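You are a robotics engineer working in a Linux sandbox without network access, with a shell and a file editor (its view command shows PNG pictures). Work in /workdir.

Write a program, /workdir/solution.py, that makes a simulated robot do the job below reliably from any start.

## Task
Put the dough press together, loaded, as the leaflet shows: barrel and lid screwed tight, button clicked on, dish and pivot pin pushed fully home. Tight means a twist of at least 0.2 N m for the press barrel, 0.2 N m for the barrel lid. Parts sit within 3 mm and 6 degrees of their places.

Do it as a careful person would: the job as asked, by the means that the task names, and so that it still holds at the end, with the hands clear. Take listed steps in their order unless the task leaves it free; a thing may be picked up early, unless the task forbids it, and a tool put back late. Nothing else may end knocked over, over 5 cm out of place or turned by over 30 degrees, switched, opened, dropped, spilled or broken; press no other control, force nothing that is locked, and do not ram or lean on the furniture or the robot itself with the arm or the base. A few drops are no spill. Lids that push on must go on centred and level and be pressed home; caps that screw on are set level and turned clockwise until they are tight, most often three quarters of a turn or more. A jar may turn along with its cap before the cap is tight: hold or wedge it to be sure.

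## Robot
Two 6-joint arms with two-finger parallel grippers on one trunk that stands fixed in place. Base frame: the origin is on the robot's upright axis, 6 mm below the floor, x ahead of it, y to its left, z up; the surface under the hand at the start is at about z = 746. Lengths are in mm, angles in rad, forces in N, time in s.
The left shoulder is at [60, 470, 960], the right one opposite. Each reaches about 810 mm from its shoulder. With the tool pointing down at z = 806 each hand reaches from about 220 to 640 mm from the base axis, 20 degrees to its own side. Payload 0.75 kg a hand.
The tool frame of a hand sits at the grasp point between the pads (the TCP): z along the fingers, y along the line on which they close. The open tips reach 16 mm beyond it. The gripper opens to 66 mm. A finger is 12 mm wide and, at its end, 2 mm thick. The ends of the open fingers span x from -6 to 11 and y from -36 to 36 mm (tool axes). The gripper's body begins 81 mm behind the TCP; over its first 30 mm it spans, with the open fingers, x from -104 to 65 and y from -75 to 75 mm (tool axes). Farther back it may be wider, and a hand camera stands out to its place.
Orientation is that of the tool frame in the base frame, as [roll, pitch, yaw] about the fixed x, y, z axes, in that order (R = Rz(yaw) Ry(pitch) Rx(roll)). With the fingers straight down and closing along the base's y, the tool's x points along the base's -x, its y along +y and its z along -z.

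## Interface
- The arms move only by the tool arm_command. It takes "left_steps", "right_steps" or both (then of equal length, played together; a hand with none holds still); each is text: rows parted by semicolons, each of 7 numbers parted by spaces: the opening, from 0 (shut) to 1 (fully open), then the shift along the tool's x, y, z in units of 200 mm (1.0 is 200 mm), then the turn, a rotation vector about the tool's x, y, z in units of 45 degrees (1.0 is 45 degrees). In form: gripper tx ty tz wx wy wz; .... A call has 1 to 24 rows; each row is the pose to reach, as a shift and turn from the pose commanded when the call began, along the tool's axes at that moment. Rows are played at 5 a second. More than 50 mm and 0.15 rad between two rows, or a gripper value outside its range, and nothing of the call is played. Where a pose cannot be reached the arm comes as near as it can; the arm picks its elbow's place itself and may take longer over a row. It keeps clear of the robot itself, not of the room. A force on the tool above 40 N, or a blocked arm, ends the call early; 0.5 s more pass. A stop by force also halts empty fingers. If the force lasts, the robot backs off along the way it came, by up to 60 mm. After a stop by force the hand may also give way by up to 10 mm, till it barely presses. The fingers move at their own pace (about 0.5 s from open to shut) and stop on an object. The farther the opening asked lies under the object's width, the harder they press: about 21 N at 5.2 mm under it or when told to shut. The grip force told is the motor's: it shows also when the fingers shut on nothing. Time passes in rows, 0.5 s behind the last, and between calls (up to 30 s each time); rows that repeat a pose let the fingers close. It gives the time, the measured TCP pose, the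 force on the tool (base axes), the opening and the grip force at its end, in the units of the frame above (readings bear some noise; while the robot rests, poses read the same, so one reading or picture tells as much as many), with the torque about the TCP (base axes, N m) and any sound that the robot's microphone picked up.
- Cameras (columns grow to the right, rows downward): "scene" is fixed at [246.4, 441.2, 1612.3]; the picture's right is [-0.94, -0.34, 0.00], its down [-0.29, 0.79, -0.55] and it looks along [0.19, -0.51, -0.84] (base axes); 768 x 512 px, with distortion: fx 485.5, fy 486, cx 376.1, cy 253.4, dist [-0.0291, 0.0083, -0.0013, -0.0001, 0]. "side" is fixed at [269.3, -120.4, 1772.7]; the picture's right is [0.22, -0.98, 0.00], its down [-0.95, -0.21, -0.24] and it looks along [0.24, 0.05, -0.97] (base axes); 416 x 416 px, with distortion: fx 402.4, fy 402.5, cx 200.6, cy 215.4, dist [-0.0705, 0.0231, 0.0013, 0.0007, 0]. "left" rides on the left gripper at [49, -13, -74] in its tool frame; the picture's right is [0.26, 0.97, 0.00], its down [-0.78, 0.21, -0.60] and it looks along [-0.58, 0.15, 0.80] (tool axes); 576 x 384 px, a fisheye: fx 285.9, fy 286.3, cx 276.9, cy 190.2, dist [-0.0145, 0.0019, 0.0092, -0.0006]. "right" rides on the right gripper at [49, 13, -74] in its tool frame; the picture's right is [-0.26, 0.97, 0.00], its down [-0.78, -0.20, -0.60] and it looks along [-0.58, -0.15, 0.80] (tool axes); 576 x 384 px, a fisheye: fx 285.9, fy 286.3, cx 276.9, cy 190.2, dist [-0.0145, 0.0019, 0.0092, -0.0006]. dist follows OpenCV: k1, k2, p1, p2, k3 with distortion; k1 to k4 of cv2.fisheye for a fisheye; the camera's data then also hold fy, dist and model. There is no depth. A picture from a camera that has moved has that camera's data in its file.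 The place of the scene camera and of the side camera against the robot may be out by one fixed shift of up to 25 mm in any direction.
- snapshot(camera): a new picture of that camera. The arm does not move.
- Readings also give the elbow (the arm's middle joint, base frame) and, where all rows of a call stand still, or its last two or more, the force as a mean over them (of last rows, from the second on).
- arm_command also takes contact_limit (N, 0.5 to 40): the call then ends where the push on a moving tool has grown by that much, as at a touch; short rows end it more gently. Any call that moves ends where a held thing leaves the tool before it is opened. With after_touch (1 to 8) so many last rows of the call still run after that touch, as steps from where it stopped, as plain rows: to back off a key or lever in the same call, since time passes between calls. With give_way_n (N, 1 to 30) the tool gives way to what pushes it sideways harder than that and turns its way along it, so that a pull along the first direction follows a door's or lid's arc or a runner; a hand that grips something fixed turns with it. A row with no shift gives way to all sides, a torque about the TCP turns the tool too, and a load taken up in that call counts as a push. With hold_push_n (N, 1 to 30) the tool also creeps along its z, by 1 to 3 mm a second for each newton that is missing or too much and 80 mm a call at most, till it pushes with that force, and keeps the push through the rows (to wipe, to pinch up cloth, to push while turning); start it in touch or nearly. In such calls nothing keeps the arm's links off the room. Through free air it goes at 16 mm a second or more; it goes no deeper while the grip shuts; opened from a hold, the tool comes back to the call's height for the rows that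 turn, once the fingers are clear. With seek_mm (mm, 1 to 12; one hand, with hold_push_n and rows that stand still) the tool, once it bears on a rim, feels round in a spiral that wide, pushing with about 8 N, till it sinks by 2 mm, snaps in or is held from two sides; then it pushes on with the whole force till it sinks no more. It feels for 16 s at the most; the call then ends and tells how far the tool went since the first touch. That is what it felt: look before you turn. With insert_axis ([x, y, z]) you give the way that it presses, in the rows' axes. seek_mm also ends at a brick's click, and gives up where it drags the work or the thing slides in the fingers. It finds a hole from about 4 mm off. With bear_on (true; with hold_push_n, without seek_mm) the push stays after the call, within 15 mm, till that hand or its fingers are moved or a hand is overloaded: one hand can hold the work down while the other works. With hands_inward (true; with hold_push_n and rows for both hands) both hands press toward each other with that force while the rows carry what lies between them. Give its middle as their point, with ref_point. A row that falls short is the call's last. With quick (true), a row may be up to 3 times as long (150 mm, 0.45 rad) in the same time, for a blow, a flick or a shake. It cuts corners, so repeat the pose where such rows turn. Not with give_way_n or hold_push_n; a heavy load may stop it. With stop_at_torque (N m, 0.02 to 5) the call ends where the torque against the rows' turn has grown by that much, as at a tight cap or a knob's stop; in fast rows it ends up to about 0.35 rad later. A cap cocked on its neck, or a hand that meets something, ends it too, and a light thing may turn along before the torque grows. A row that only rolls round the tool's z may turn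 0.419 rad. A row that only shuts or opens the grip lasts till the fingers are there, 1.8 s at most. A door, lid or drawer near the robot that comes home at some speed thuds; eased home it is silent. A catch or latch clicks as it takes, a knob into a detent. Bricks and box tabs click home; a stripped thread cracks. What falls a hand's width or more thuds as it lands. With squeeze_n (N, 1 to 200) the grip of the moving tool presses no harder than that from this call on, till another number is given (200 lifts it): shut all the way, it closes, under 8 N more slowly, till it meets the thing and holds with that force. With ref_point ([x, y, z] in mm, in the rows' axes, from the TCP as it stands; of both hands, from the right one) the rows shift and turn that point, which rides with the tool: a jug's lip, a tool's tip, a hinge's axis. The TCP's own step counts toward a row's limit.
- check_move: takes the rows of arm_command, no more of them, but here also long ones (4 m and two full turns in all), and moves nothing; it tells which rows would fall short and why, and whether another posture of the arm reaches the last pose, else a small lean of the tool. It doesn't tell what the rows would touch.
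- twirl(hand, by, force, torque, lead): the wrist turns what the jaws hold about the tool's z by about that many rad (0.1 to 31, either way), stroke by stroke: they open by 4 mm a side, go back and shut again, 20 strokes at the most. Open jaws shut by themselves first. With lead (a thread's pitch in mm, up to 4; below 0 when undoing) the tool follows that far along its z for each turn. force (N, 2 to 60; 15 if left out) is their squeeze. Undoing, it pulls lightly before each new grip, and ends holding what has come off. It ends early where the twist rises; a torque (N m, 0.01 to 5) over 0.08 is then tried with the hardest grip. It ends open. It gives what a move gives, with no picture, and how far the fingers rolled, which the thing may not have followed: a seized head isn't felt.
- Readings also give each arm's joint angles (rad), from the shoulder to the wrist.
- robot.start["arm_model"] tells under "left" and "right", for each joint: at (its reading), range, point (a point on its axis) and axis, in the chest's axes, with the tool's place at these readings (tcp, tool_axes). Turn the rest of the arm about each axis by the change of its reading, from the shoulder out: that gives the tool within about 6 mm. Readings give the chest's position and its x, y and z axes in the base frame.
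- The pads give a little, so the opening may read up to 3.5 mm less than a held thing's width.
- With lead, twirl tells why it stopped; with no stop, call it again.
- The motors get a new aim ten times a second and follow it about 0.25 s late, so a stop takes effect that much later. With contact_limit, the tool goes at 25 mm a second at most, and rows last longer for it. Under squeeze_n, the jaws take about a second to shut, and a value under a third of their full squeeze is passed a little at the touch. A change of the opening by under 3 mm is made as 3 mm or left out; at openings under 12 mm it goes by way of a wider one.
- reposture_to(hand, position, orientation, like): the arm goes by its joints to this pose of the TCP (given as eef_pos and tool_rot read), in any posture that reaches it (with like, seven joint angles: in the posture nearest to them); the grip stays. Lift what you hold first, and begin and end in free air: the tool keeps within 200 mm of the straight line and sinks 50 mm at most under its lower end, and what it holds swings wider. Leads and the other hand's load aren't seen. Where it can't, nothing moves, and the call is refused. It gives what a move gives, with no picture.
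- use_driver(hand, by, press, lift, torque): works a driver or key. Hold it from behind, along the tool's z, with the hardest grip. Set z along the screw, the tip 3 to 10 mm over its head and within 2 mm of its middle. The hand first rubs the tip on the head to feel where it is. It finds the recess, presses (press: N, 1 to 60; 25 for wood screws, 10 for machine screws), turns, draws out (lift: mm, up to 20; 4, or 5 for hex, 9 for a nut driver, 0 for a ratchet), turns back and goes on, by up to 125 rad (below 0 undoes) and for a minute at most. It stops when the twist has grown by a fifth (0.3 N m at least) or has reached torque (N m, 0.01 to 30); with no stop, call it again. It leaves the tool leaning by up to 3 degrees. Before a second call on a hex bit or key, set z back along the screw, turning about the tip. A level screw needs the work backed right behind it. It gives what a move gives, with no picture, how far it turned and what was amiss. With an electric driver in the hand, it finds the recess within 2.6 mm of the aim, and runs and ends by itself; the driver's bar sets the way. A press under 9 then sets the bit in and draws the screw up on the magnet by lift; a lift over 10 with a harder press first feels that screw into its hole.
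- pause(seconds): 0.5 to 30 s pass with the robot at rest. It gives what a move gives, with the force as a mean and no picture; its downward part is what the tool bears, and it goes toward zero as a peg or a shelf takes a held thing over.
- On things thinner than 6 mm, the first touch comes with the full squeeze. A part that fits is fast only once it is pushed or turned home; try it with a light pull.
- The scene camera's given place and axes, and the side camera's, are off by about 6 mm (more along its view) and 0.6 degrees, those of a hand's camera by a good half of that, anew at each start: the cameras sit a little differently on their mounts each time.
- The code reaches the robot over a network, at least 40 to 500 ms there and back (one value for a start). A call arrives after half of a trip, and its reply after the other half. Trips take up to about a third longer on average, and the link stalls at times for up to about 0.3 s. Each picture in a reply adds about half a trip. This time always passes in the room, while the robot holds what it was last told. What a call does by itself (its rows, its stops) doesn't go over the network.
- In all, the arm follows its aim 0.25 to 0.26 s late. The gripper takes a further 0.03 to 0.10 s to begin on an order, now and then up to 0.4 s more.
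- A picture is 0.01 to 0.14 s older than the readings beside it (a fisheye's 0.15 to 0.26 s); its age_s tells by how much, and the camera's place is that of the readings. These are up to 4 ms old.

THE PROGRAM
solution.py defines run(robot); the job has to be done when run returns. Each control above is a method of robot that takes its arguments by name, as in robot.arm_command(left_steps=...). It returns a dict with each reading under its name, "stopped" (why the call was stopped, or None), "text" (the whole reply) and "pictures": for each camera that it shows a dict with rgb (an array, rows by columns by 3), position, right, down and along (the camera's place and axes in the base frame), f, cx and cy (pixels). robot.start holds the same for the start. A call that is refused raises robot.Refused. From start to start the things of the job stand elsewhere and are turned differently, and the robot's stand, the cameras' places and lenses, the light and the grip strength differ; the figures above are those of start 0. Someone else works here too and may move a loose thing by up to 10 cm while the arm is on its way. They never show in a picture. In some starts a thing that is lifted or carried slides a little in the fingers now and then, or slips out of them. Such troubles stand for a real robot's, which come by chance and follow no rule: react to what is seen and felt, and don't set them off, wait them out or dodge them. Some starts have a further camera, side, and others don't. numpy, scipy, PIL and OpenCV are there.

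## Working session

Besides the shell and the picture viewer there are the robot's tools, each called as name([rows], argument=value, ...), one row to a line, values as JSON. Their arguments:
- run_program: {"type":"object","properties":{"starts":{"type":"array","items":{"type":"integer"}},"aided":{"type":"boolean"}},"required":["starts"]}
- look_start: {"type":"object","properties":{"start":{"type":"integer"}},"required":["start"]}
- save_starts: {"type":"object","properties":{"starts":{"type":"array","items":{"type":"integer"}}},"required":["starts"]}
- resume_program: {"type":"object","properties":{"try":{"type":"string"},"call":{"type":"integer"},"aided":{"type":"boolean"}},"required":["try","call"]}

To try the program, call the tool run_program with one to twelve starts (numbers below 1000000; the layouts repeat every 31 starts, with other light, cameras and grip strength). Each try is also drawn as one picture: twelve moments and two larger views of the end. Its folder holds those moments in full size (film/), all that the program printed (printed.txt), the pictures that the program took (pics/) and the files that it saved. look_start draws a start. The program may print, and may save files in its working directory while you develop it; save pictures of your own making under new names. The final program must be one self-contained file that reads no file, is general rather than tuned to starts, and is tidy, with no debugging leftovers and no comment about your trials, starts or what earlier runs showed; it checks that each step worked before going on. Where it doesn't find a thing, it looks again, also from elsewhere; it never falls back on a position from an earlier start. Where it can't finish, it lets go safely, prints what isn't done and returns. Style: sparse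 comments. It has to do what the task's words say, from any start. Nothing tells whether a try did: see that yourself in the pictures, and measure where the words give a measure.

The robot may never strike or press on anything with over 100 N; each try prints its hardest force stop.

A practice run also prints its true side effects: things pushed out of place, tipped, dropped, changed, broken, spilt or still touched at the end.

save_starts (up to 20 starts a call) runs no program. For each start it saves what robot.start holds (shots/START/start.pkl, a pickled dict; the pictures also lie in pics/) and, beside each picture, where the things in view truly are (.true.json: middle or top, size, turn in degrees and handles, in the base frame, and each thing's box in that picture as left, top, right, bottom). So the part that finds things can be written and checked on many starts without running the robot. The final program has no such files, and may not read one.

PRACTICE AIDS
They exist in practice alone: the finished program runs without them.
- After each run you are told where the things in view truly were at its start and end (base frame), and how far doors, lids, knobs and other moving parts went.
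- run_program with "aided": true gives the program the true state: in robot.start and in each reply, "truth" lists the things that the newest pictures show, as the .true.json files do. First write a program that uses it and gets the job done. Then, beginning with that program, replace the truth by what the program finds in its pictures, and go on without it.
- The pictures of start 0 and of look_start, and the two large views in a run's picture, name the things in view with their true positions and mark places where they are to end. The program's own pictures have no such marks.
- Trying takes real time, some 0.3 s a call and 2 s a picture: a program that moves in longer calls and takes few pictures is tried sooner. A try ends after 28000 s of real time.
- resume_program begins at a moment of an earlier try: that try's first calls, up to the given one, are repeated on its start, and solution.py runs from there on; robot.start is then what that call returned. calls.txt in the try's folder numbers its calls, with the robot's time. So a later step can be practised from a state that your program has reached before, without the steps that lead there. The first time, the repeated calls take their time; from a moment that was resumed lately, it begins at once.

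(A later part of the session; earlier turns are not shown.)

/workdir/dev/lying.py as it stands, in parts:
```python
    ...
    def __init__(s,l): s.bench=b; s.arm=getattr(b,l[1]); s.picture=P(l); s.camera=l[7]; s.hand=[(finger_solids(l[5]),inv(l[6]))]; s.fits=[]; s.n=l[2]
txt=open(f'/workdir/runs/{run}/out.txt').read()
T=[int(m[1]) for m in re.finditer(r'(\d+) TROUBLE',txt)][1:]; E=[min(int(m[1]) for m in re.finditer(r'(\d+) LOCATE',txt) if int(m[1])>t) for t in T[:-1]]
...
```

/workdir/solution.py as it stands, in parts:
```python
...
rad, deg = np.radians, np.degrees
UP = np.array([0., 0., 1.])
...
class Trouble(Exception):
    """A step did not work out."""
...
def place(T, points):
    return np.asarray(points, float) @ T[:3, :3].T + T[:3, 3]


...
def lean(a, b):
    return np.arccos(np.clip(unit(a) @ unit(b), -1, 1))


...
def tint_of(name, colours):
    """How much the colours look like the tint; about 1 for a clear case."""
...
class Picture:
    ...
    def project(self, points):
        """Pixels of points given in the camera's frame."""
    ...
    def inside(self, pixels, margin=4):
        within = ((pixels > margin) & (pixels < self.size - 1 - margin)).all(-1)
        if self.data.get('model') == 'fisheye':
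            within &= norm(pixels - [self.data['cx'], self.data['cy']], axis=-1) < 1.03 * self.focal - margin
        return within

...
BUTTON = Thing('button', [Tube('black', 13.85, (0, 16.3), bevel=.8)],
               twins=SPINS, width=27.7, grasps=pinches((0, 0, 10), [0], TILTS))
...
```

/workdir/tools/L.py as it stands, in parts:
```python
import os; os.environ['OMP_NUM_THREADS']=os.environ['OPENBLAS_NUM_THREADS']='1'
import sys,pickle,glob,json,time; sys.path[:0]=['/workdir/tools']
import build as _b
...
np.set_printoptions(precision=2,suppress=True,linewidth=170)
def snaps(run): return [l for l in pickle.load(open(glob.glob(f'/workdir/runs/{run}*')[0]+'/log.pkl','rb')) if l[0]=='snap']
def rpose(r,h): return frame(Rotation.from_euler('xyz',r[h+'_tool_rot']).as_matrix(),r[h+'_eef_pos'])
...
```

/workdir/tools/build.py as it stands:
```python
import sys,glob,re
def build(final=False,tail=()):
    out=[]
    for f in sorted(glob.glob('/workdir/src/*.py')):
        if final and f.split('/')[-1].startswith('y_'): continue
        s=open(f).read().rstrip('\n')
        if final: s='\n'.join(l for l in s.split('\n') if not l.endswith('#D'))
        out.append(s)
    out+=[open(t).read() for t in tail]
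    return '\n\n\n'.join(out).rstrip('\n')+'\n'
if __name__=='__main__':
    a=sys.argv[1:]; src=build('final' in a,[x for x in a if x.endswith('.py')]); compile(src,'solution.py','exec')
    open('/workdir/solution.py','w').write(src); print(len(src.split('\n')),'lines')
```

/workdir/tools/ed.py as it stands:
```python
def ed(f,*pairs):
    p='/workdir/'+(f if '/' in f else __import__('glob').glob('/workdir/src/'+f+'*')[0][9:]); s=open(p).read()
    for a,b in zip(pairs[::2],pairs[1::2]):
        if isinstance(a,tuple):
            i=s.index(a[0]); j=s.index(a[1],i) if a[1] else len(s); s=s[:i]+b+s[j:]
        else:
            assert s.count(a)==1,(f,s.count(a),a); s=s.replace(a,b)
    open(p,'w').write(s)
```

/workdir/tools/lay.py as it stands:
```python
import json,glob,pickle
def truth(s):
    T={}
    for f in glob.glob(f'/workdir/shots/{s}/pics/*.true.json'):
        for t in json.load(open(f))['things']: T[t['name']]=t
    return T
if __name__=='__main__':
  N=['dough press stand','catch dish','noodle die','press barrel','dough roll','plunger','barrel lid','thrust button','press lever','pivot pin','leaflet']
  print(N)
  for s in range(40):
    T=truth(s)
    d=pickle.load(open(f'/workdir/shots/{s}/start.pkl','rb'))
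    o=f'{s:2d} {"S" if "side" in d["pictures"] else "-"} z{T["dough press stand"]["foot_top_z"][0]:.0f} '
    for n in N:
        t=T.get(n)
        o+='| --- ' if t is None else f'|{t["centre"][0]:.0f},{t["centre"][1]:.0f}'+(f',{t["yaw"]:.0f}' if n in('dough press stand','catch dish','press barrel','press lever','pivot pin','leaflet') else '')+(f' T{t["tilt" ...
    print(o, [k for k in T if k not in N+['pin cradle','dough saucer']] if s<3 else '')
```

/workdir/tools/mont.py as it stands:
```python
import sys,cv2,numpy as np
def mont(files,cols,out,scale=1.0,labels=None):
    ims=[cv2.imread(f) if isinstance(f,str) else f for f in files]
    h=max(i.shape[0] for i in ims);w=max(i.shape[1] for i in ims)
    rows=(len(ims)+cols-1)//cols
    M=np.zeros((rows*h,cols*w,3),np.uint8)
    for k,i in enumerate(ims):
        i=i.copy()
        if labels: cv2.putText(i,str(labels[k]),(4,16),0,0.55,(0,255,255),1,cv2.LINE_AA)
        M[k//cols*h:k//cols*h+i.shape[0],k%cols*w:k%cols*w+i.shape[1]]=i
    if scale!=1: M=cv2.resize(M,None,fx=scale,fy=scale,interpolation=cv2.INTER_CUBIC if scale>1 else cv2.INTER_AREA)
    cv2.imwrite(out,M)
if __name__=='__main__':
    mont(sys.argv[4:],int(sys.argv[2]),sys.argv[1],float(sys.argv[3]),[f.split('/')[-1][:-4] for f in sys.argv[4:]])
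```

View /workdir/v/m.png

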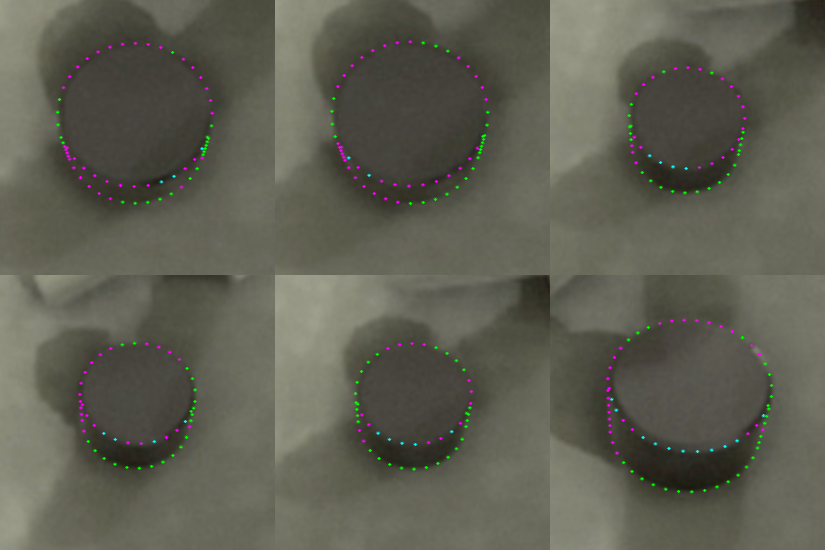

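```bash
cd /workdir; cat > dev/butt2.py <<'E'
import sys,re; sys.path.insert(0,'/workdir/tools')
from L import *
import collections
C=collections.defaultdict(list); A=[]
for d in sorted(sum((glob.glob('/workdir/runs/'+g) for g in sys.argv[1].split(',')),[])):
    if not os.path.exists(d+'/out.txt'): continue
    t=open(d+'/out.txt').read()
    for m in re.finditer(r"travel .*\n(\d+)   fit \['(\w+)'\] score ([\d.]+) n (\d+).*\n(?:\1   fit.*\n)?\d+ (glide|TROUBLE Trouble\('the \w+ is not where)",t):
        C[m[2]].append((float(m[3]),d.split('/')[-1].replace('_start',':'),m[1]))
    A+=[(d.split('/')[-1],m[1]) for m in re.finditer(r"TROUBLE Trouble\('the (\w+) is not to be seen",t)]
for k,v in C.items():
    if k!='stand': print(k,len(v),' '.join('%.2f@%s'%x[:2] for x in sorted(v)[:11] if x[0]<.62))
print(collections.Counter(A))
E
python3 dev/butt2.py '05[4-6]*,06[0-2]*,067*,070*,074*,082*,086*'
```

```text
dish 166 0.16@056:72 0.21@061:95 0.21@061:99 0.23@055:65 0.26@054:54 0.29@060:92 0.50@056:83
die 196 0.03@060:79 0.03@074:149 0.04@062:106 0.04@067:126 0.06@060:90 0.08@061:94 0.15@054:56
plunger 214 0.03@062:113 0.07@056:75 0.07@056:80 0.11@054:49 0.14@060:89 0.15@060:78 0.18@074:147 0.22@054:50 0.23@070:131
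barrel 299 0.09@055:57 0.18@056:68 0.21@082:169 0.25@056:74 0.25@062:116 0.34@082:168
dough 135 0.06@086:167 0.08@086:173 0.10@086:170 0.10@086:172 0.59@086:173
lid 170 0.12@070:136
button 159 0.01@061:103 0.01@086:170 0.23@067:124 0.41@086:170 0.46@086:170 0.55@086:170
lever 284 0.23@056:72 0.25@056:72 0.27@056:72 0.29@056:72 0.30@056:68 0.34@056:68 0.48@056:68 0.49@056:68 0.52@056:68 0.56@056:72 0.57@062:107
pin 117 
Counter({('082_start166', 'plunger'): 5, ('062_start111', 'lever'): 1, ('070_start131', 'plunger'): 1, ('070_start134', 'stand'): 1})
```

```bash
cd /workdir; python3 - <<'E'
import sys; sys.path.insert(0,'tools')
from ed import ed
ed('j_', "        if fit.score < .5:\n            raise Trouble(f'the {thing.name} is not where it was')", "        if fit.score < (.35 if thing is BUTTON else .5):  # shadows can be as dark as the button\n            raise Trouble(f'the {thing.name} is not where it was')")
E
python3 dev/plan_all.py 9 11 2>&1 | cut -c1-160; python3 tools/build.py final; python3 dev/lint.py; cp solution.py keep/final_087.py; grep -n "open(\|pickle\|note(\|tell(\|#D\|TRUTH" solution.py; cat dev/judge.py
```

```text
11 ok 7+15s sim 729 [390 -15 -73] T ~dis ~die ~plu . dis(l-0 0.1) die(r15 0.3) bar(l45 0.8) ~bar bar(l-135 0.8) dou(l-12 0.2) plu(l-12 0.2) lid(r15 0.2) but(r-1
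9 ok 7+17s sim 730 [368 -24 -98] S S . dis(l-0 0.1) die(l-22 0.3) <bar bar(l45 0.8) ~bar bar(l-135 0.8) dou(l-12 0.2) plu(l-12 0.2) lid(r-12 0.2) but(l-22 0.2) 
2319 lines
def run
undefined []
unused in hit {'eye', 'shrink'}
unused in edges {'eye', 'step'}
unused in edges {'eye'}
unused in edges {'eye'}
attrs never read set()
long lines 0 140
['        print("Not done: centring the dough, which lies against the barrel\'s wall.")', '        print(f\'Gave up because {trouble}. Not done: {", ".join(left)}.\')']
119 # edges(eye, step) gives points on visible edges, with tangents and outward directions.
120 # hit(eye, rays, shrink) gives the ray parameter of the first hit; gap(points) a distance.
337 # Cross-sections of a finger in the tool frame: z, x from, x to, y from, y to (y beyond its pad).
606 # Rough masses along the arm: the link that carries each, its place there, its weight in N.
889 # The stand's origin lies on the table under the ring, with the column towards +x.
917 # all that shows of it in the barrel's shade
1172 # What each thing shows from above as it lies on the table, in the order in which they are sought.
1336 # N m that a shoulder can still raise
1407 # shadows can be as dark as the button
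1588 # Offsets from the seat, in the stand's frame: where the part is brought to, where it meets the press, where it is let go.
2041 # It is too heavy to lift: shut fingers tow it by its ring, or turn it by a push near a corner.
2047 # Points on the base's sides, and the inward direction there.
2188 # bearing down would brake the stand
import sys,numpy as np
np.set_printoptions(precision=1,suppress=True,linewidth=200)
# per line: start, stand x y z yaw, then x y z of dish die dough plunger lever pin barrel lid button
names='dish die dough plunger lever pin barrel lid button'.split()
nominal=np.array([(0,-21.2,23.7),(0,0,72.5),(0,0,99.7),(0,0,148.5),(-15.5,0,193.5),(72,-4.8,193.5),(0,0,100.3),(0,0,142.1),(0,0,177.5)])
print('     ',*[n[:6].rjust(6) for n in names])
for l in sys.stdin:
    v=np.array(l.split(),float); a=np.radians(v[4]); R=np.array([[np.cos(a),-np.sin(a),0],[np.sin(a),np.cos(a),0],[0,0,1]])
    p=(v[5:].reshape(9,3)-v[1:4])@R+[22.5,-5,103]-nominal
    p-=p[[1,6,7]].mean(0)
    print(int(v[0]),' ',*['%6.1f'%x for x in np.linalg.norm(p,axis=1)])
```

run_program(starts=[177,178,179,180,181,182,183,184,185,186,187,188], aided=false)

```text
start 177: the program ran to its end; ended at 1329 s after 667 calls; force stops 0; side effects: none; picture: runs/087_start177/film.png
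truly, at the start (base frame, mm): dough press stand middle [486.0, 87.0, 841.0], turned 91.0 degrees; catch dish middle [377.0, 326.0, 747.0], turned -98.0 degrees; noodle die middle [270.0, 254.0, 746.0], turned 124.0 degrees; dough roll middle [505.0, 271.0, 763.0], turned -106.0 degrees; plunger middle [362.0, -61.0, 767.0], turned 121.0 degrees; press lever middle [519.0, -200.0, 750.0], turned -109.0 degrees; pivot pin middle [375.0, -186.0, 752.0], turned -129.0 degrees; press barrel middle [307.0, 105.0, 767.0], turned -83.0 degrees; barrel lid middle [264.0, -122.0, 748.0], turned -63.0 degrees; thrust button middle [377.0, 201.0, 747.0], turned -122.0 degrees; blue tiffin tin middle [492.0, -456.0, 759.0], turned -5.0 degrees; pink tray middle [286.0, -533.0, 753.0], turned -95.0 degrees; tiffin lid middle [477.0, -616.0, 752.0], turned -95.0 degrees; dough saucer middle [505.0, 271.0, 745.0], turned -106.0 degrees; pin cradle middle [372.0, -185.0, 746.0], turned -128.0 degrees
truly, at the end (base frame, mm): dough press stand middle [407.0, 40.0, 841.0], turned -32.0 degrees; catch dish middle [380.0, 37.0, 762.0], turned -32.0 degrees; noodle die middle [391.0, 56.0, 811.0], turned -7.0 degrees; dough roll middle [392.0, 55.0, 837.0], turned -138.0 degrees; plunger middle [391.0, 57.0, 886.0], turned 41.0 degrees; press lever middle [378.0, 65.0, 931.0], turned -32.0 degrees; pivot pin middle [448.0, 13.0, 931.0], turned -33.0 degrees; press barrel middle [390.0, 56.0, 839.0], turned -146.0 degrees; barrel lid middle [390.0, 56.0, 880.0], turned -2.0 degrees; thrust button middle [390.0, 57.0, 914.0], turned -13.0 degrees; blue tiffin tin middle [492.0, -456.0, 759.0], turned -5.0 degrees; folded teal t-shirt middle [484.0, 544.0, 768.0]; pink tray middle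 [286.0, -533.0, 753.0], turned -95.0 degrees; folded grey t-shirt middle [478.0, 538.0, 748.0]; tiffin lid middle [477.0, -616.0, 752.0], turned -95.0 degrees; dough saucer middle [505.0, 271.0, 745.0], turned -106.0 degrees

start 178: the program ran to its end; ended at 1010 s after 553 calls; force stops 0; side effects: none; picture: runs/087_start178/film.png
truly, at the start (base frame, mm): dough press stand middle [533.0, 63.0, 852.0], turned -59.0 degrees; catch dish middle [280.0, 242.0, 757.0], turned 94.0 degrees; noodle die middle [354.0, 159.0, 756.0], turned 82.0 degrees; dough roll middle [415.0, 304.0, 774.0], turned -81.0 degrees; plunger middle [351.0, -43.0, 777.0], turned -105.0 degrees; press lever middle [569.0, -174.0, 760.0], turned -99.0 degrees; pivot pin middle [371.0, -188.0, 763.0], turned -92.0 degrees; press barrel middle [259.0, 102.0, 778.0], turned 5.0 degrees; barrel lid middle [465.0, -297.0, 758.0], turned 3.0 degrees; thrust button middle [456.0, -215.0, 757.0], turned 53.0 degrees; pin cradle middle [369.0, -189.0, 757.0], turned -91.0 degrees; dough saucer middle [415.0, 304.0, 755.0], turned -81.0 degrees; blue tiffin tin middle [514.0, -438.0, 770.0], turned -4.0 degrees; pink tray middle [310.0, -520.0, 764.0], turned -94.0 degrees
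truly, at the end (base frame, mm): dough press stand middle [431.0, 76.0, 852.0], turned -35.0 degrees; catch dish middle [403.0, 75.0, 772.0], turned -35.0 degrees; noodle die middle [415.0, 92.0, 821.0], turned -125.0 degrees; dough roll middle [417.0, 92.0, 848.0], turned -102.0 degrees; plunger middle [416.0, 93.0, 896.0], turned -129.0 degrees; press lever middle [403.0, 102.0, 941.0], turned -35.0 degrees; pivot pin middle [471.0, 47.0, 942.0], turned -35.0 degrees; press barrel middle [415.0, 92.0, 849.0], turned -156.0 degrees; barrel lid middle [415.0, 92.0, 891.0], turned -70.0 degrees; thrust button middle [415.0, 93.0, 925.0], turned -13.0 degrees; pink tray middle [310.0, -520.0, 764.0], turned -94.0 degrees; folded teal t-shirt middle [481.0, 561.0, 778.0]; blue tiffin tin middle [514.0, -438.0, 770.0], turned -4.0 degrees; dough saucer middle [415.0, 304.0, 755.0], turned -81.0 degrees; folded grey t-shirt middle [475.0, 556.0, 758.0]; tiffin lid middle [503.0, -598.0, 763.0], turned -94.0 degrees

start 179: the program ran to its end; ended at 1297 s after 680 calls; force stops 0; side effects: none; picture: runs/087_start179/film.png
truly, at the start (base frame, mm): dough press stand middle [387.0, 71.0, 836.0], turned -128.0 degrees; catch dish middle [283.0, 324.0, 742.0], turned -102.0 degrees; noodle die middle [283.0, 227.0, 740.0], turned -80.0 degrees; dough roll middle [424.0, 269.0, 758.0], turned -93.0 degrees; plunger middle [498.0, -149.0, 762.0], turned 81.0 degrees; press lever middle [593.0, -210.0, 744.0], turned -76.0 degrees; pivot pin middle [401.0, -135.0, 747.0], turned -85.0 degrees; press barrel middle [566.0, 194.0, 762.0], turned -17.0 degrees; barrel lid middle [573.0, -26.0, 743.0], turned 0.0 degrees; thrust button middle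 [458.0, -277.0, 741.0], turned 138.0 degrees; pin cradle middle [399.0, -137.0, 741.0], turned -84.0 degrees; dough saucer middle [424.0, 269.0, 740.0], turned -93.0 degrees
truly, at the end (base frame, mm): dough press stand middle [352.0, 5.0, 836.0], turned -95.0 degrees; catch dish middle [337.0, 27.0, 757.0], turned -95.0 degrees; noodle die middle [358.0, 26.0, 805.0], turned 54.0 degrees; dough roll middle [359.0, 26.0, 832.0], turned -137.0 degrees; plunger middle [359.0, 27.0, 880.0], turned 119.0 degrees; press lever middle [361.0, 42.0, 925.0], turned -95.0 degrees; pivot pin middle [347.0, -45.0, 926.0], turned -96.0 degrees; press barrel middle [359.0, 27.0, 833.0], turned 31.0 degrees; barrel lid middle [359.0, 27.0, 875.0], turned -34.0 degrees; thrust button middle [359.0, 27.0, 909.0], turned -153.0 degrees; folded teal t-shirt middle [399.0, 517.0, 763.0]; folded grey t-shirt middle [394.0, 510.0, 743.0]; pink tray middle [388.0, -578.0, 748.0], turned -85.0 degrees; dough saucer middle [424.0, 269.0, 740.0], turned -93.0 degrees; blue tiffin tin middle [578.0, -467.0, 754.0], turned 5.0 degrees; tiffin lid middle [591.0, -627.0, 747.0], turned -85.0 degrees

start 180: the program ran to its end; ended at 1178 s after 643 calls; force stops 0; side effects: none; picture: runs/087_start180/film.png
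truly, at the start (base frame, mm): dough press stand middle [519.0, 12.0, 846.0], turned -4.0 degrees; catch dish middle [365.0, 284.0, 752.0], turned -130.0 degrees; noodle die middle [475.0, 156.0, 750.0], turned 107.0 degrees; dough roll middle [540.0, 264.0, 768.0], turned -99.0 degrees; plunger middle [348.0, -295.0, 772.0], turned 32.0 degrees; press lever middle [558.0, -208.0, 754.0], turned -77.0 degrees; pivot pin middle [445.0, -247.0, 757.0], turned -123.0 degrees; press barrel middle [327.0, 64.0, 772.0], turned 82.0 degrees; barrel lid middle [360.0, -166.0, 753.0], turned 78.0 degrees; thrust button middle [286.0, 150.0, 751.0], turned 67.0 degrees; pin cradle middle [442.0, -246.0, 751.0], turned -121.0 degrees; dough saucer middle [540.0, 264.0, 750.0], turned -99.0 degrees
truly, at the end (base frame, mm): dough press stand middle [410.0, 98.0, 846.0], turned -21.0 degrees; catch dish middle [384.0, 90.0, 767.0], turned -21.0 degrees; noodle die middle [391.0, 110.0, 815.0], turned 7.0 degrees; dough roll middle [391.0, 110.0, 842.0], turned -126.0 degrees; plunger middle [391.0, 111.0, 890.0], turned 130.0 degrees; press lever middle [377.0, 116.0, 935.0], turned -21.0 degrees; pivot pin middle [457.0, 80.0, 936.0], turned -21.0 degrees; press barrel middle [391.0, 110.0, 843.0], turned 162.0 degrees; barrel lid middle [391.0, 110.0, 885.0], turned 169.0 degrees; thrust button middle [391.0, 111.0, 919.0], turned 75.0 degrees; folded teal t-shirt middle [530.0, 505.0, 773.0]; pink tray middle [340.0, -573.0, 758.0], turned -95.0 degrees; folded grey t-shirt middle [524.0, 500.0, 753.0]; blue tiffin tin middle [545.0, -495.0, 764.0], turned -5.0 degrees; pin cradle middle [443.0, -246.0, 751.0], turned -122.0 degrees; dough saucer middle [540.0, 264.0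, 750.0], turned -99.0 degrees

start 181: the program ran to its end; ended at 1388 s after 697 calls; force stops 0; side effects: none; picture: runs/087_start181/film.png
truly, at the start (base frame, mm): dough press stand middle [512.0, 53.0, 851.0], turned 156.0 degrees; catch dish middle [356.0, 345.0, 757.0], turned 25.0 degrees; noodle die middle [329.0, 93.0, 756.0], turned -178.0 degrees; dough roll middle [479.0, 257.0, 773.0], turned -93.0 degrees; plunger middle [320.0, -271.0, 777.0], turned 105.0 degrees; press lever middle [561.0, -183.0, 760.0], turned -109.0 degrees; pivot pin middle [443.0, -124.0, 762.0], turned -126.0 degrees; press barrel middle [286.0, 229.0, 777.0], turned 15.0 degrees; barrel lid middle [273.0, -185.0, 758.0], turned -110.0 degrees; thrust button middle [310.0, -18.0, 757.0], turned 130.0 degrees; pin cradle middle [440.0, -123.0, 756.0], turned -125.0 degrees; dough saucer middle [479.0, 257.0, 755.0], turned -93.0 degrees; leaflet middle [754.0, 43.0, 881.0], turned -90.0 degrees; blue tiffin tin middle [525.0, -447.0, 769.0], turned -2.0 degrees
truly, at the end (base frame, mm): dough press stand middle [340.0, 53.0, 851.0], turned -113.0 degrees; catch dish middle [334.0, 80.0, 772.0], turned 66.0 degrees; noodle die middle [354.0, 72.0, 821.0], turned -54.0 degrees; dough roll middle [353.0, 72.0, 848.0], turned -149.0 degrees; plunger middle [354.0, 71.0, 896.0], turned -8.0 degrees; press lever middle [360.0, 85.0, 941.0], turned -113.0 degrees; pivot pin middle [320.0, 7.0, 942.0], turned -113.0 degrees; press barrel middle [354.0, 72.0, 849.0], turned 29.0 degrees; barrel lid middle [354.0, 72.0, 890.0], turned -160.0 degrees; thrust button middle [354.0, 71.0, 925.0], turned 77.0 degrees; folded teal t-shirt middle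 [469.0, 552.0, 778.0]; pink tray middle [323.0, -533.0, 763.0], turned -92.0 degrees; folded grey t-shirt middle [463.0, 546.0, 758.0]; blue tiffin tin middle [525.0, -447.0, 769.0], turned -2.0 degrees; dough saucer middle [479.0, 257.0, 755.0], turned -93.0 degrees; tiffin lid middle [518.0, -607.0, 762.0], turned -92.0 degrees

start 182: the program ran to its end; ended at 1483 s after 738 calls; force stops 0; side effects: none; picture: runs/087_start182/film.png
truly, at the start (base frame, mm): dough press stand middle [410.0, -26.0, 845.0], turned 1.0 degrees; catch dish middle [326.0, 221.0, 751.0], turned 113.0 degrees; noodle die middle [613.0, -63.0, 749.0], turned 18.0 degrees; dough roll middle [485.0, 190.0, 767.0], turned -117.0 degrees; plunger middle [266.0, 82.0, 771.0], turned 29.0 degrees; press lever middle [580.0, -207.0, 753.0], turned -78.0 degrees; pivot pin middle [389.0, -176.0, 756.0], turned -85.0 degrees; press barrel middle [592.0, 121.0, 771.0], turned -87.0 degrees; barrel lid middle [462.0, -383.0, 752.0], turned -76.0 degrees; thrust button middle [258.0, -101.0, 750.0], turned 148.0 degrees; dough saucer middle [485.0, 190.0, 749.0], turned -117.0 degrees; pin cradle middle [386.0, -177.0, 750.0], turned -84.0 degrees; leaflet middle [773.0, -33.0, 875.0], turned -86.0 degrees
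truly, at the end (base frame, mm): dough press stand middle [404.0, 96.0, 845.0], turned -35.0 degrees; catch dish middle [377.0, 95.0, 766.0], turned 145.0 degrees; noodle die middle [389.0, 113.0, 814.0], turned 26.0 degrees; plunger middle [389.0, 113.0, 890.0], turned 37.0 degrees; press lever middle [377.0, 122.0, 935.0], turned -35.0 degrees; pivot pin middle [445.0, 67.0, 935.0], turned -35.0 degrees; press barrel middle [389.0, 113.0, 842.0], turned -172.0 degrees; barrel lid middle [389.0, 113.0, 884.0], turned 37.0 degrees; thrust button middle [389.0, 113.0, 919.0], turned -157.0 degrees; folded teal t-shirt middle [461.0, 472.0, 772.0]; folded grey t-shirt middle [455.0, 465.0, 752.0]; pink tray middle [353.0, -618.0, 757.0], turned -90.0 degrees; blue tiffin tin middle [552.0, -525.0, 763.0], turned 0.0 degrees; dough saucer middle [485.0, 190.0, 749.0], turned -117.0 degrees; pin cradle middle [386.0, -177.0, 750.0], turned -85.0 degrees; tiffin lid middle [550.0, -685.0, 756.0], turned -90.0 degrees

start 183: the program ran to its end; ended at 1172 s after 642 calls; force stops 0; side effects: none; picture: runs/087_start183/film.png
truly, at the start (base frame, mm): dough press stand middle [315.0, 261.0, 845.0], turned -13.0 degrees; catch dish middle [292.0, 403.0, 750.0], turned 76.0 degrees; noodle die middle [568.0, 102.0, 749.0], turned -113.0 degrees; dough roll middle [459.0, 458.0, 767.0], turned -88.0 degrees; plunger middle [288.0, 103.0, 770.0], turned -86.0 degrees; press lever middle [435.0, 52.0, 753.0], turned -58.0 degrees; pivot pin middle [326.0, -24.0, 756.0], turned -90.0 degrees; press barrel middle [559.0, 343.0, 770.0], turned -134.0 degrees; barrel lid middle [327.0, -107.0, 751.0], turned -7.0 degrees; thrust button middle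 [510.0, -84.0, 750.0], turned 83.0 degrees; pin cradle middle [323.0, -25.0, 750.0], turned -89.0 degrees; blue tiffin tin middle [532.0, -307.0, 763.0], turned -1.0 degrees; dough saucer middle [459.0, 458.0, 748.0], turned -88.0 degrees; pink tray middle [333.0, -399.0, 757.0], turned -91.0 degrees
truly, at the end (base frame, mm): dough press stand middle [409.0, 88.0, 845.0], turned -67.0 degrees; catch dish middle [386.0, 101.0, 765.0], turned 113.0 degrees; noodle die middle [404.0, 111.0, 814.0], turned -97.0 degrees; dough roll middle [404.0, 110.0, 841.0], turned -147.0 degrees; plunger middle [405.0, 110.0, 889.0], turned -109.0 degrees; press lever middle [400.0, 125.0, 934.0], turned -67.0 degrees; pivot pin middle [428.0, 42.0, 935.0], turned -67.0 degrees; press barrel middle [405.0, 110.0, 842.0], turned 50.0 degrees; barrel lid middle [405.0, 110.0, 884.0], turned 24.0 degrees; thrust button middle [405.0, 110.0, 917.0], turned 17.0 degrees; pink tray middle [333.0, -399.0, 757.0], turned -91.0 degrees; dough saucer middle [459.0, 458.0, 748.0], turned -88.0 degrees; tiffin lid middle [530.0, -467.0, 756.0], turned -91.0 degrees; blue tiffin tin middle [532.0, -307.0, 763.0], turned -1.0 degrees; folded teal t-shirt middle [444.0, 690.0, 771.0]; folded grey t-shirt middle [439.0, 684.0, 751.0]

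start 184: the program ran to its end; ended at 1252 s after 621 calls; force stops 0; side effects: none; picture: runs/087_start184/film.png
truly, at the start (base frame, mm): dough press stand middle [272.0, 86.0, 841.0], turned -115.0 degrees; catch dish middle [282.0, 280.0, 746.0], turned 4.0 degrees; noodle die middle [531.0, 47.0, 745.0], turned 111.0 degrees; dough roll middle [399.0, 336.0, 763.0], turned -86.0 degrees; plunger middle [434.0, -12.0, 766.0], turned 152.0 degrees; press lever middle [527.0, -173.0, 749.0], turned -85.0 degrees; pivot pin middle [368.0, -197.0, 752.0], turned -130.0 degrees; press barrel middle [461.0, 222.0, 766.0], turned 87.0 degrees; barrel lid middle [315.0, -93.0, 747.0], turned 37.0 degrees; thrust button middle [410.0, -81.0, 746.0], turned 100.0 degrees; blue tiffin tin middle [467.0, -425.0, 759.0], turned -5.0 degrees; tiffin lid middle [454.0, -584.0, 752.0], turned -95.0 degrees; pink tray middle [262.0, -503.0, 753.0], turned -95.0 degrees; dough saucer middle [399.0, 336.0, 744.0], turned -86.0 degrees; pin cradle middle [365.0, -196.0, 746.0], turned -129.0 degrees
truly, at the end (base frame, mm): dough press stand middle [356.0, 25.0, 841.0], turned -99.0 degrees; catch dish middle [342.0, 49.0, 761.0], turned 81.0 degrees; noodle die middle [364.0, 47.0, 810.0], turned 111.0 degrees; dough roll middle [365.0, 46.0, 836.0], turned -148.0 degrees; plunger middle [364.0, 47.0, 884.0], turned 141.0 degrees; press lever middle [366.0, 62.0, 929.0], turned -98.0 degrees; pivot pin middle [347.0, -23.0, 931.0], turned -99.0 degrees; press barrel middle [364.0, 47.0, 838.0], turned 45.0 degrees; barrel lid middle [364.0, 47.0, 880.0], turned -93.0 degrees; thrust button middle [364.0, 47.0, 913.0], turned 60.0 degrees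; blue tiffin tin middle [467.0, -425.0, 759.0], turned -5.0 degrees; dough saucer middle [399.0, 336.0, 744.0], turned -87.0 degrees; folded teal t-shirt middle [451.0, 575.0, 767.0]; pink tray middle [262.0, -503.0, 753.0], turned -95.0 degrees; folded grey t-shirt middle [445.0, 570.0, 747.0]; tiffin lid middle [454.0, -584.0, 752.0], turned -95.0 degrees

start 185: the program ran to its end; ended at 1151 s after 615 calls; force stops 0; side effects: none; picture: runs/087_start185/film.png
truly, at the start (base frame, mm): dough press stand middle [556.0, 106.0, 848.0], turned -158.0 degrees; catch dish middle [372.0, 16.0, 753.0], turned 47.0 degrees; noodle die middle [304.0, 224.0, 752.0], turned 149.0 degrees; dough roll middle [559.0, 272.0, 770.0], turned -103.0 degrees; plunger middle [334.0, -226.0, 773.0], turned -13.0 degrees; press lever middle [630.0, -173.0, 756.0], turned -107.0 degrees; pivot pin middle [513.0, -132.0, 759.0], turned -110.0 degrees; press barrel middle [353.0, 355.0, 773.0], turned -123.0 degrees; barrel lid middle [393.0, -124.0, 754.0], turned -74.0 degrees; thrust button middle [480.0, -207.0, 753.0], turned 161.0 degrees; pin cradle middle [510.0, -132.0, 753.0], turned -108.0 degrees; dough saucer middle [559.0, 272.0, 751.0], turned -103.0 degrees
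truly, at the end (base frame, mm): dough press stand middle [391.0, -1.0, 848.0], turned -79.0 degrees; catch dish middle [370.0, 19.0, 768.0], turned 101.0 degrees; noodle die middle [391.0, 22.0, 817.0], turned -125.0 degrees; dough roll middle [390.0, 22.0, 844.0], turned -155.0 degrees; plunger middle [391.0, 22.0, 892.0], turned 10.0 degrees; press lever middle [389.0, 38.0, 937.0], turned -80.0 degrees; pivot pin middle [400.0, -49.0, 938.0], turned -80.0 degrees; press barrel middle [392.0, 22.0, 845.0], turned 54.0 degrees; barrel lid middle [392.0, 22.0, 887.0], turned -150.0 degrees; thrust button middle [391.0, 22.0, 920.0], turned -128.0 degrees; pink tray middle [430.0, -531.0, 760.0], turned -87.0 degrees; folded teal t-shirt middle [471.0, 563.0, 774.0]; folded grey t-shirt middle [465.0, 556.0, 754.0]; dough saucer middle [559.0, 272.0, 751.0], turned -103.0 degrees; blue tiffin tin middle [623.0, -426.0, 766.0], turned 3.0 degrees; tiffin lid middle [632.0, -586.0, 759.0], turned -87.0 degrees

start 186: the program ran to its end; ended at 1516 s after 731 calls; force stops 0; side effects: none; picture: runs/087_start186/film.png
truly, at the start (base frame, mm): dough press stand middle [558.0, -52.0, 849.0], turned -101.0 degrees; catch dish middle [458.0, 271.0, 755.0], turned -40.0 degrees; noodle die middle [495.0, 123.0, 753.0], turned 66.0 degrees; dough roll middle [599.0, 165.0, 771.0], turned -88.0 degrees; plunger middle [412.0, -390.0, 775.0], turned 133.0 degrees; press lever middle [608.0, -270.0, 757.0], turned -75.0 degrees; pivot pin middle [510.0, -209.0, 760.0], turned -115.0 degrees; press barrel middle [376.0, -3.0, 775.0], turned 116.0 degrees; barrel lid middle [410.0, -109.0, 756.0], turned 169.0 degrees; thrust button middle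 [627.0, 77.0, 754.0], turned 143.0 degrees; dough saucer middle [599.0, 165.0, 753.0], turned -88.0 degrees; pin cradle middle [508.0, -210.0, 754.0], turned -114.0 degrees
truly, at the end (base frame, mm): dough press stand middle [409.0, 28.0, 849.0], turned -89.0 degrees; catch dish middle [392.0, 50.0, 770.0], turned -89.0 degrees; noodle die middle [413.0, 51.0, 818.0], turned 151.0 degrees; dough roll middle [413.0, 52.0, 845.0], turned -114.0 degrees; plunger middle [413.0, 51.0, 893.0], turned -45.0 degrees; press lever middle [414.0, 67.0, 938.0], turned -89.0 degrees; pivot pin middle [409.0, -21.0, 939.0], turned -90.0 degrees; press barrel middle [413.0, 51.0, 846.0], turned 68.0 degrees; barrel lid middle [413.0, 51.0, 888.0], turned -161.0 degrees; thrust button middle [413.0, 51.0, 922.0], turned 145.0 degrees; folded teal t-shirt middle [549.0, 467.0, 776.0]; folded grey t-shirt middle [543.0, 461.0, 756.0]; pink tray middle [430.0, -621.0, 761.0], turned -91.0 degrees; blue tiffin tin middle [630.0, -530.0, 767.0], turned -1.0 degrees; pin cradle middle [508.0, -210.0, 754.0], turned -114.0 degrees; dough saucer middle [599.0, 165.0, 753.0], turned -88.0 degrees

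start 187: the program ran to its end; ended at 1181 s after 543 calls; force stops 0; side effects: none; picture: runs/087_start187/film.png
truly, at the start (base frame, mm): dough press stand middle [454.0, 146.0, 837.0], turned -36.0 degrees; catch dish middle [336.0, 417.0, 743.0], turned 70.0 degrees; noodle die middle [281.0, 47.0, 741.0], turned 34.0 degrees; dough roll middle [475.0, 404.0, 759.0], turned -80.0 degrees; plunger middle [328.0, -47.0, 763.0], turned -103.0 degrees; press lever middle [507.0, -109.0, 745.0], turned -78.0 degrees; pivot pin middle [433.0, -94.0, 748.0], turned -84.0 degrees; press barrel middle [237.0, 292.0, 763.0], turned -14.0 degrees; barrel lid middle [265.0, -144.0, 744.0], turned -89.0 degrees; thrust button middle [606.0, -121.0, 742.0], turned 138.0 degrees; pin cradle middle [431.0, -95.0, 742.0], turned -83.0 degrees; blue tiffin tin middle [542.0, -358.0, 755.0], turned 6.0 degrees; dough saucer middle [475.0, 404.0, 741.0], turned -80.0 degrees; pink tray middle [355.0, -474.0, 749.0], turned -84.0 degrees
truly, at the end (base frame, mm): dough press stand middle [429.0, 113.0, 837.0], turned -22.0 degrees; catch dish middle [402.0, 105.0, 758.0], turned 159.0 degrees; noodle die middle [410.0, 125.0, 806.0], turned -52.0 degrees; dough roll middle [411.0, 125.0, 833.0], turned -127.0 degrees; plunger middle [410.0, 126.0, 881.0], turned -82.0 degrees; press lever middle [395.0, 132.0, 926.0], turned -22.0 degrees; pivot pin middle [474.0, 94.0, 927.0], turned -23.0 degrees; press barrel middle [410.0, 125.0, 834.0], turned -156.0 degrees; barrel lid middle [410.0, 125.0, 876.0], turned 53.0 degrees; thrust button middle [410.0, 126.0, 910.0], turned 131.0 degrees; pink tray middle [355.0, -474.0, 749.0], turned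 -84.0 degrees; dough saucer middle [475.0, 403.0, 741.0], turned -81.0 degrees; folded teal t-shirt middle [338.0, 621.0, 764.0]; folded grey t-shirt middle [333.0, 614.0, 744.0]; blue tiffin tin middle [542.0, -358.0, 755.0], turned 6.0 degrees; tiffin lid middle [559.0, -517.0, 748.0], turned -84.0 degrees

start 188: the program ran to its end; ended at 1341 s after 698 calls; force stops 0; side effects: none; picture: runs/087_start188/film.png
truly, at the start (base frame, mm): dough press stand middle [506.0, 50.0, 850.0], turned -79.0 degrees; catch dish middle [509.0, 222.0, 756.0], turned -85.0 degrees; noodle die middle [361.0, 18.0, 755.0], turned -51.0 degrees; dough roll middle [627.0, 330.0, 772.0], turned -107.0 degrees; plunger middle [425.0, -95.0, 776.0], turned -1.0 degrees; press lever middle [646.0, -95.0, 759.0], turned -97.0 degrees; pivot pin middle [559.0, -219.0, 761.0], turned -120.0 degrees; press barrel middle [668.0, 106.0, 776.0], turned 60.0 degrees; barrel lid middle [357.0, -194.0, 757.0], turned 122.0 degrees; thrust button middle [361.0, 188.0, 756.0], turned 142.0 degrees; pin cradle middle [556.0, -219.0, 755.0], turned -119.0 degrees; pink tray middle [422.0, -498.0, 762.0], turned -93.0 degrees
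truly, at the end (base frame, mm): dough press stand middle [425.0, 32.0, 850.0], turned -46.0 degrees; catch dish middle [398.0, 37.0, 771.0], turned -46.0 degrees; noodle die middle [413.0, 52.0, 820.0], turned -100.0 degrees; dough roll middle [414.0, 50.0, 846.0], turned -139.0 degrees; plunger middle [413.0, 52.0, 895.0], turned 57.0 degrees; press lever middle [403.0, 63.0, 940.0], turned -46.0 degrees; pivot pin middle [459.0, -4.0, 941.0], turned -47.0 degrees; press barrel middle [413.0, 52.0, 848.0], turned 48.0 degrees; barrel lid middle [413.0, 52.0, 889.0], turned -57.0 degrees; thrust button middle [413.0, 52.0, 923.0], turned -114.0 degrees; pink tray middle [422.0, -498.0, 762.0], turned -93.0 degrees; folded teal t-shirt middle [575.0, 586.0, 777.0]; folded grey t-shirt middle [569.0, 580.0, 757.0]; blue tiffin tin middle [625.0, -413.0, 768.0], turned -3.0 degrees; tiffin lid middle [617.0, -572.0, 761.0], turned -93.0 degrees; dough saucer middle [627.0, 330.0, 754.0], turned -107.0 degrees
```

```bash
cd /workdir
python3 dev/judge.py <<'E'
177 407 40 841 -32 380 37 762 391 56 811 392 55 837 391 57 886 378 65 931 448 13 931 390 56 839 390 56 880 390 57 914
178 431 76 852 -35 403 75 772 415 92 821 417 92 848 416 93 896 403 102 941 471 47 942 415 92 849 415 92 891 415 93 925
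179 352 5 836 -95 337 27 757 358 26 805 359 26 832 359 27 880 361 42 925 347 -45 926 359 27 833 359 27 875 359 27 909
180 410 98 846 -21 384 90 767 391 110 815 391 110 842 391 111 890 377 116 935 457 80 936 391 110 843 391 110 885 391 111 919
181 340 53 851 -113 334 80 772 354 72 821 353 72 848 354 71 896 360 85 941 320 7 942 354 72 849 354 72 890 354 71 925
182 404 96 845 -35 377 95 766 389 113 814 nan nan nan 389 113 890 377 122 935 445 67 935 389 113 842 389 113 884 389 113 919
183 409 88 845 -67 386 101 765 404 111 814 404 110 841 405 110 889 400 125 934 428 42 935 405 110 842 405 110 884 405 110 917
184 356 25 841 -99 342 49 761 364 47 810 365 46 836 364 47 884 366 62 929 347 -23 931 364 47 838 364 47 880 364 47 913
185 391 -1 848 -79 370 19 768 391 22 817 390 22 844 391 22 892 389 38 937 400 -49 938 392 22 845 392 22 887 391 22 920
186 409 28 849 -89 392 50 770 413 51 818 413 52 845 413 51 893 414 67 938 409 -21 939 413 51 846 413 51 888 413 51 922
187 429 113 837 -22 402 105 758 410 125 806 411 125 833 410 126 881 395 132 926 474 94 927 410 125 834 410 125 876 410 126 910
188 425 32 850 -46 398 37 771 413 52 820 414 50 846 413 52 895 403 63 940 459 -4 941 413 52 848 413 52 889 413 52 923
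E
cat runs/087_start*/printed.txt | sort | uniq -c; cmp solution.py keep/final_087.py && cmp solution.py runs/087_start182/solution.py && echo same
```

```text
        dish    die  dough plunge  lever    pin barrel    lid button
177      1.4    0.7    2.2    1.5    1.4    1.4    0.5    0.6    2.1
178      0.6    0.2    2.0    1.9    1.8    0.4    0.0    0.2    1.6
179      1.7    1.0    0.8    1.3    1.6    0.7    0.5    0.5    1.3
180      0.9    0.2    0.4    1.6    1.4    0.6    0.0    0.2    1.6
181      0.6    0.1    1.0    1.3    1.5    1.6    0.3    0.5    1.3
182      0.9    0.2    nan    0.2    0.7    0.8    0.0    0.2    0.2
183      1.4    1.0    0.8    1.3    1.9    0.5    0.5    0.5    2.2
184      1.7    0.2    2.0    2.2    2.3    1.1    0.0    0.2    2.2
185      1.4    0.7    1.7    1.4    1.5    0.9    0.3    0.4    2.3
186      0.9    0.2    1.1    1.2    1.8    0.5    0.0    0.2    1.2
187      0.7    0.2    1.1    1.6    1.8    1.1    0.0    0.2    1.6
188      0.4    0.1    2.5    0.9    1.2    1.0    0.3    0.5    1.9
same
```

View /workdir/runs/087_start182/film.png

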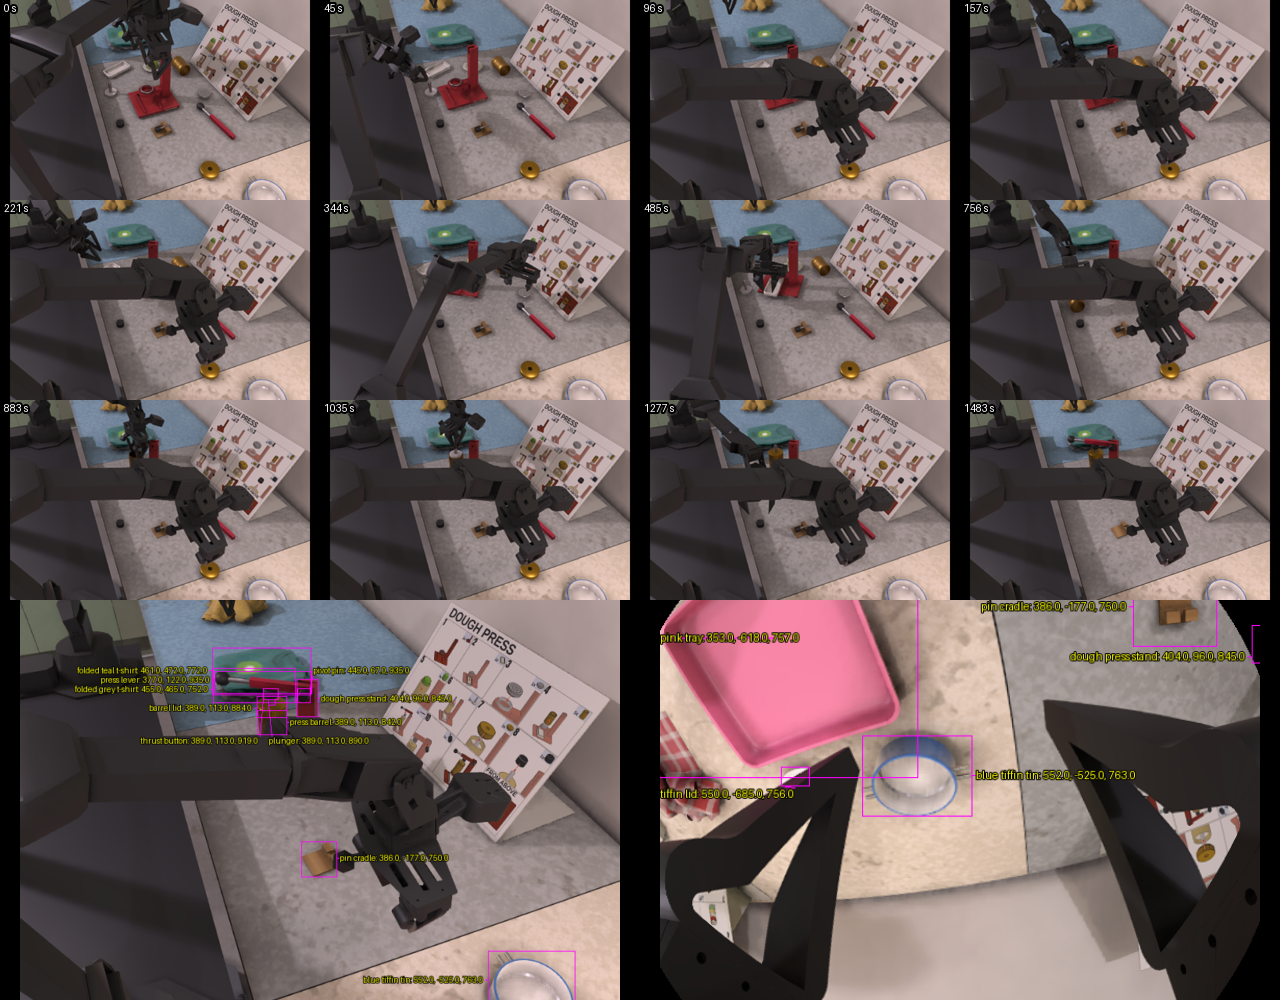

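```bash
cd /workdir; ls runs/087_start182 runs/087_start182/pics | head -16; ls runs/087_start182/pics | wc -l; awk '{print NF}' runs/087_start182/calls.txt | sort | uniq -c; cat > dev/resurveys.py <<'E'
import sys,glob,re
for d in sorted(glob.glob('/workdir/runs/'+sys.argv[1])):
    L=[l.split() for l in open(d+'/calls.txt')]; L=[l for l in L if l and l[0].isdigit()]
    s=''.join({'arm_command':'a','snapshot':'S','reposture_to':'R'}.get(l[3],'?') for l in L)
    M=list(re.finditer(r'(?:[aR]{1,4}S){13,}',s))
    print(d[-3:],[(int(L[m.start()][0]),s[m.start()-8:m.start()+24]) for m in M[1:]])
E
python3 dev/resurveys.py '087*'; echo; python3 dev/resurveys.py '082_start16[59]'; grep -h "TROUBLE\|CHECKPOINT place" runs/082_start16[59]/out.txt | cut -c1-110
```

```text
runs/087_start182:
calls.txt
film
film.png
pics
printed.txt
solution.py

runs/087_start182/pics:
000_left.json
000_left.png
000_right.json
000_right.png
000_scene.json
000_scene.png
000_side.json
314
    738 4
177 []
178 []
179 [(355, 'aaaaaSaaRaRaSaSaaSaSaSaSaSaSaSaa'), (397, 'SaSaaaaaaaRaSaSaRaSaSaSaSaSaSaSa'), (438, 'SaSaSaSaaaaaSaaRaSaSaRaSaSaSaSaS')]
180 [(229, 'SaaaaaaaRaRaSaSaaSaSaSaSaSaSaSaS')]
181 [(213, 'aSaaSaaaaaaaSaSaaSaSaSaSaSaSaSaS')]
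182 [(125, 'aSaSaaSaaaaaSaaRaSaSaRaSaSaSaSaS'), (177, 'aaSaaaaaaaRaSaSaRaSaSaSaSaSaSaSa'), (262, 'SaaaaaaaRaRaSaSaaSaSaSaSaSaSaSaS')]
183 []
184 []
185 [(353, 'aaSaaaaaaaaaSaaSaaaaSaSaaSaSaSaS')]
186 [(91, 'aaSaaaaaaaRaSaSaRaSaSaSaSaSaSaSa'), (457, 'aaSaaaaaaaRaSaSaRaSaSaSaSaSaSaSa')]
187 []
188 [(131, 'aaSaaaaaaaRaSaSaRaSaSaSaSaSaSaSa'), (521, 'aaaaaaaaRaRaSaaSaaaSaSaaSaSaSaSa')]

165 []
169 [(97, 'aaaaaaaaaaaaSaaSaaaSaSaaSaSaSaSa')]
105 CHECKPOINT place_stand 196.90 cpu 28.49
104 TROUBLE Trouble('the barrel is not where it was') place_stand>set_aside>pick>take_hold
211 CHECKPOINT place_stand 360.60 cpu 44.25
```

```bash
cd /workdir; cmp solution.py keep/final_087.py && echo "solution = final_087"
cat runs/0{60,61,62,67,70,74,82}_*/out.txt | grep -o "TROUBLE Stopped.*" | sed -E 's/.*hand\): //; s/;.*//; s/[0-9.]+/N/g' | cut -c1-60 | sort | uniq -c
cat > dev/x.py <<'E'
import sys; sys.path.insert(0,'/workdir/tools')
from L import *
def load(f):
    d=json.load(open(f[:-3]+'json')); d['rgb']=cv2.imread(f)[:,:,::-1].copy(); return d
I=[]; fs=sorted(glob.glob('/workdir/runs/087_start182/pics/*t.png')); print(list(load(fs[5])))
for f in fs:
    d=load(f)
    try: p=Picture(d)
    except Exception as e: print(repr(e)); break
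    c=np.array([389,113,862.]); v=p.pose[:3,3]-c
    if lean(v,UP)<rad(22) and 150<norm(v)<260:
        u=p.project(place(inv(p.pose),c)).astype(int)
        if p.inside(u,75):
            im=d['rgb'][u[1]-75:u[1]+75,u[0]-75:u[0]+75]
            if (tint_of('green',im.astype(float))>.7).mean()>.05: print(f); I.append(cv2.resize(im[:,:,::-1],None,fx=2,fy=2,interpolation=cv2.INTER_CUBIC))
if I: mont(I[:3],3,'/workdir/v/m.png')
E
python3 dev/x.py
```

```text
solution = final_087
      7 the force on the tool passed its limit at N N (the readings 
     19 the held thing left the tool
['position', 'right', 'down', 'along', 'f', 'cx', 'cy', 'fy', 'dist', 'model', 'age_s', 'rgb']
/workdir/runs/087_start182/pics/539_left.png
/workdir/runs/087_start182/pics/541_left.png
/workdir/runs/087_start182/pics/551_left.png
```

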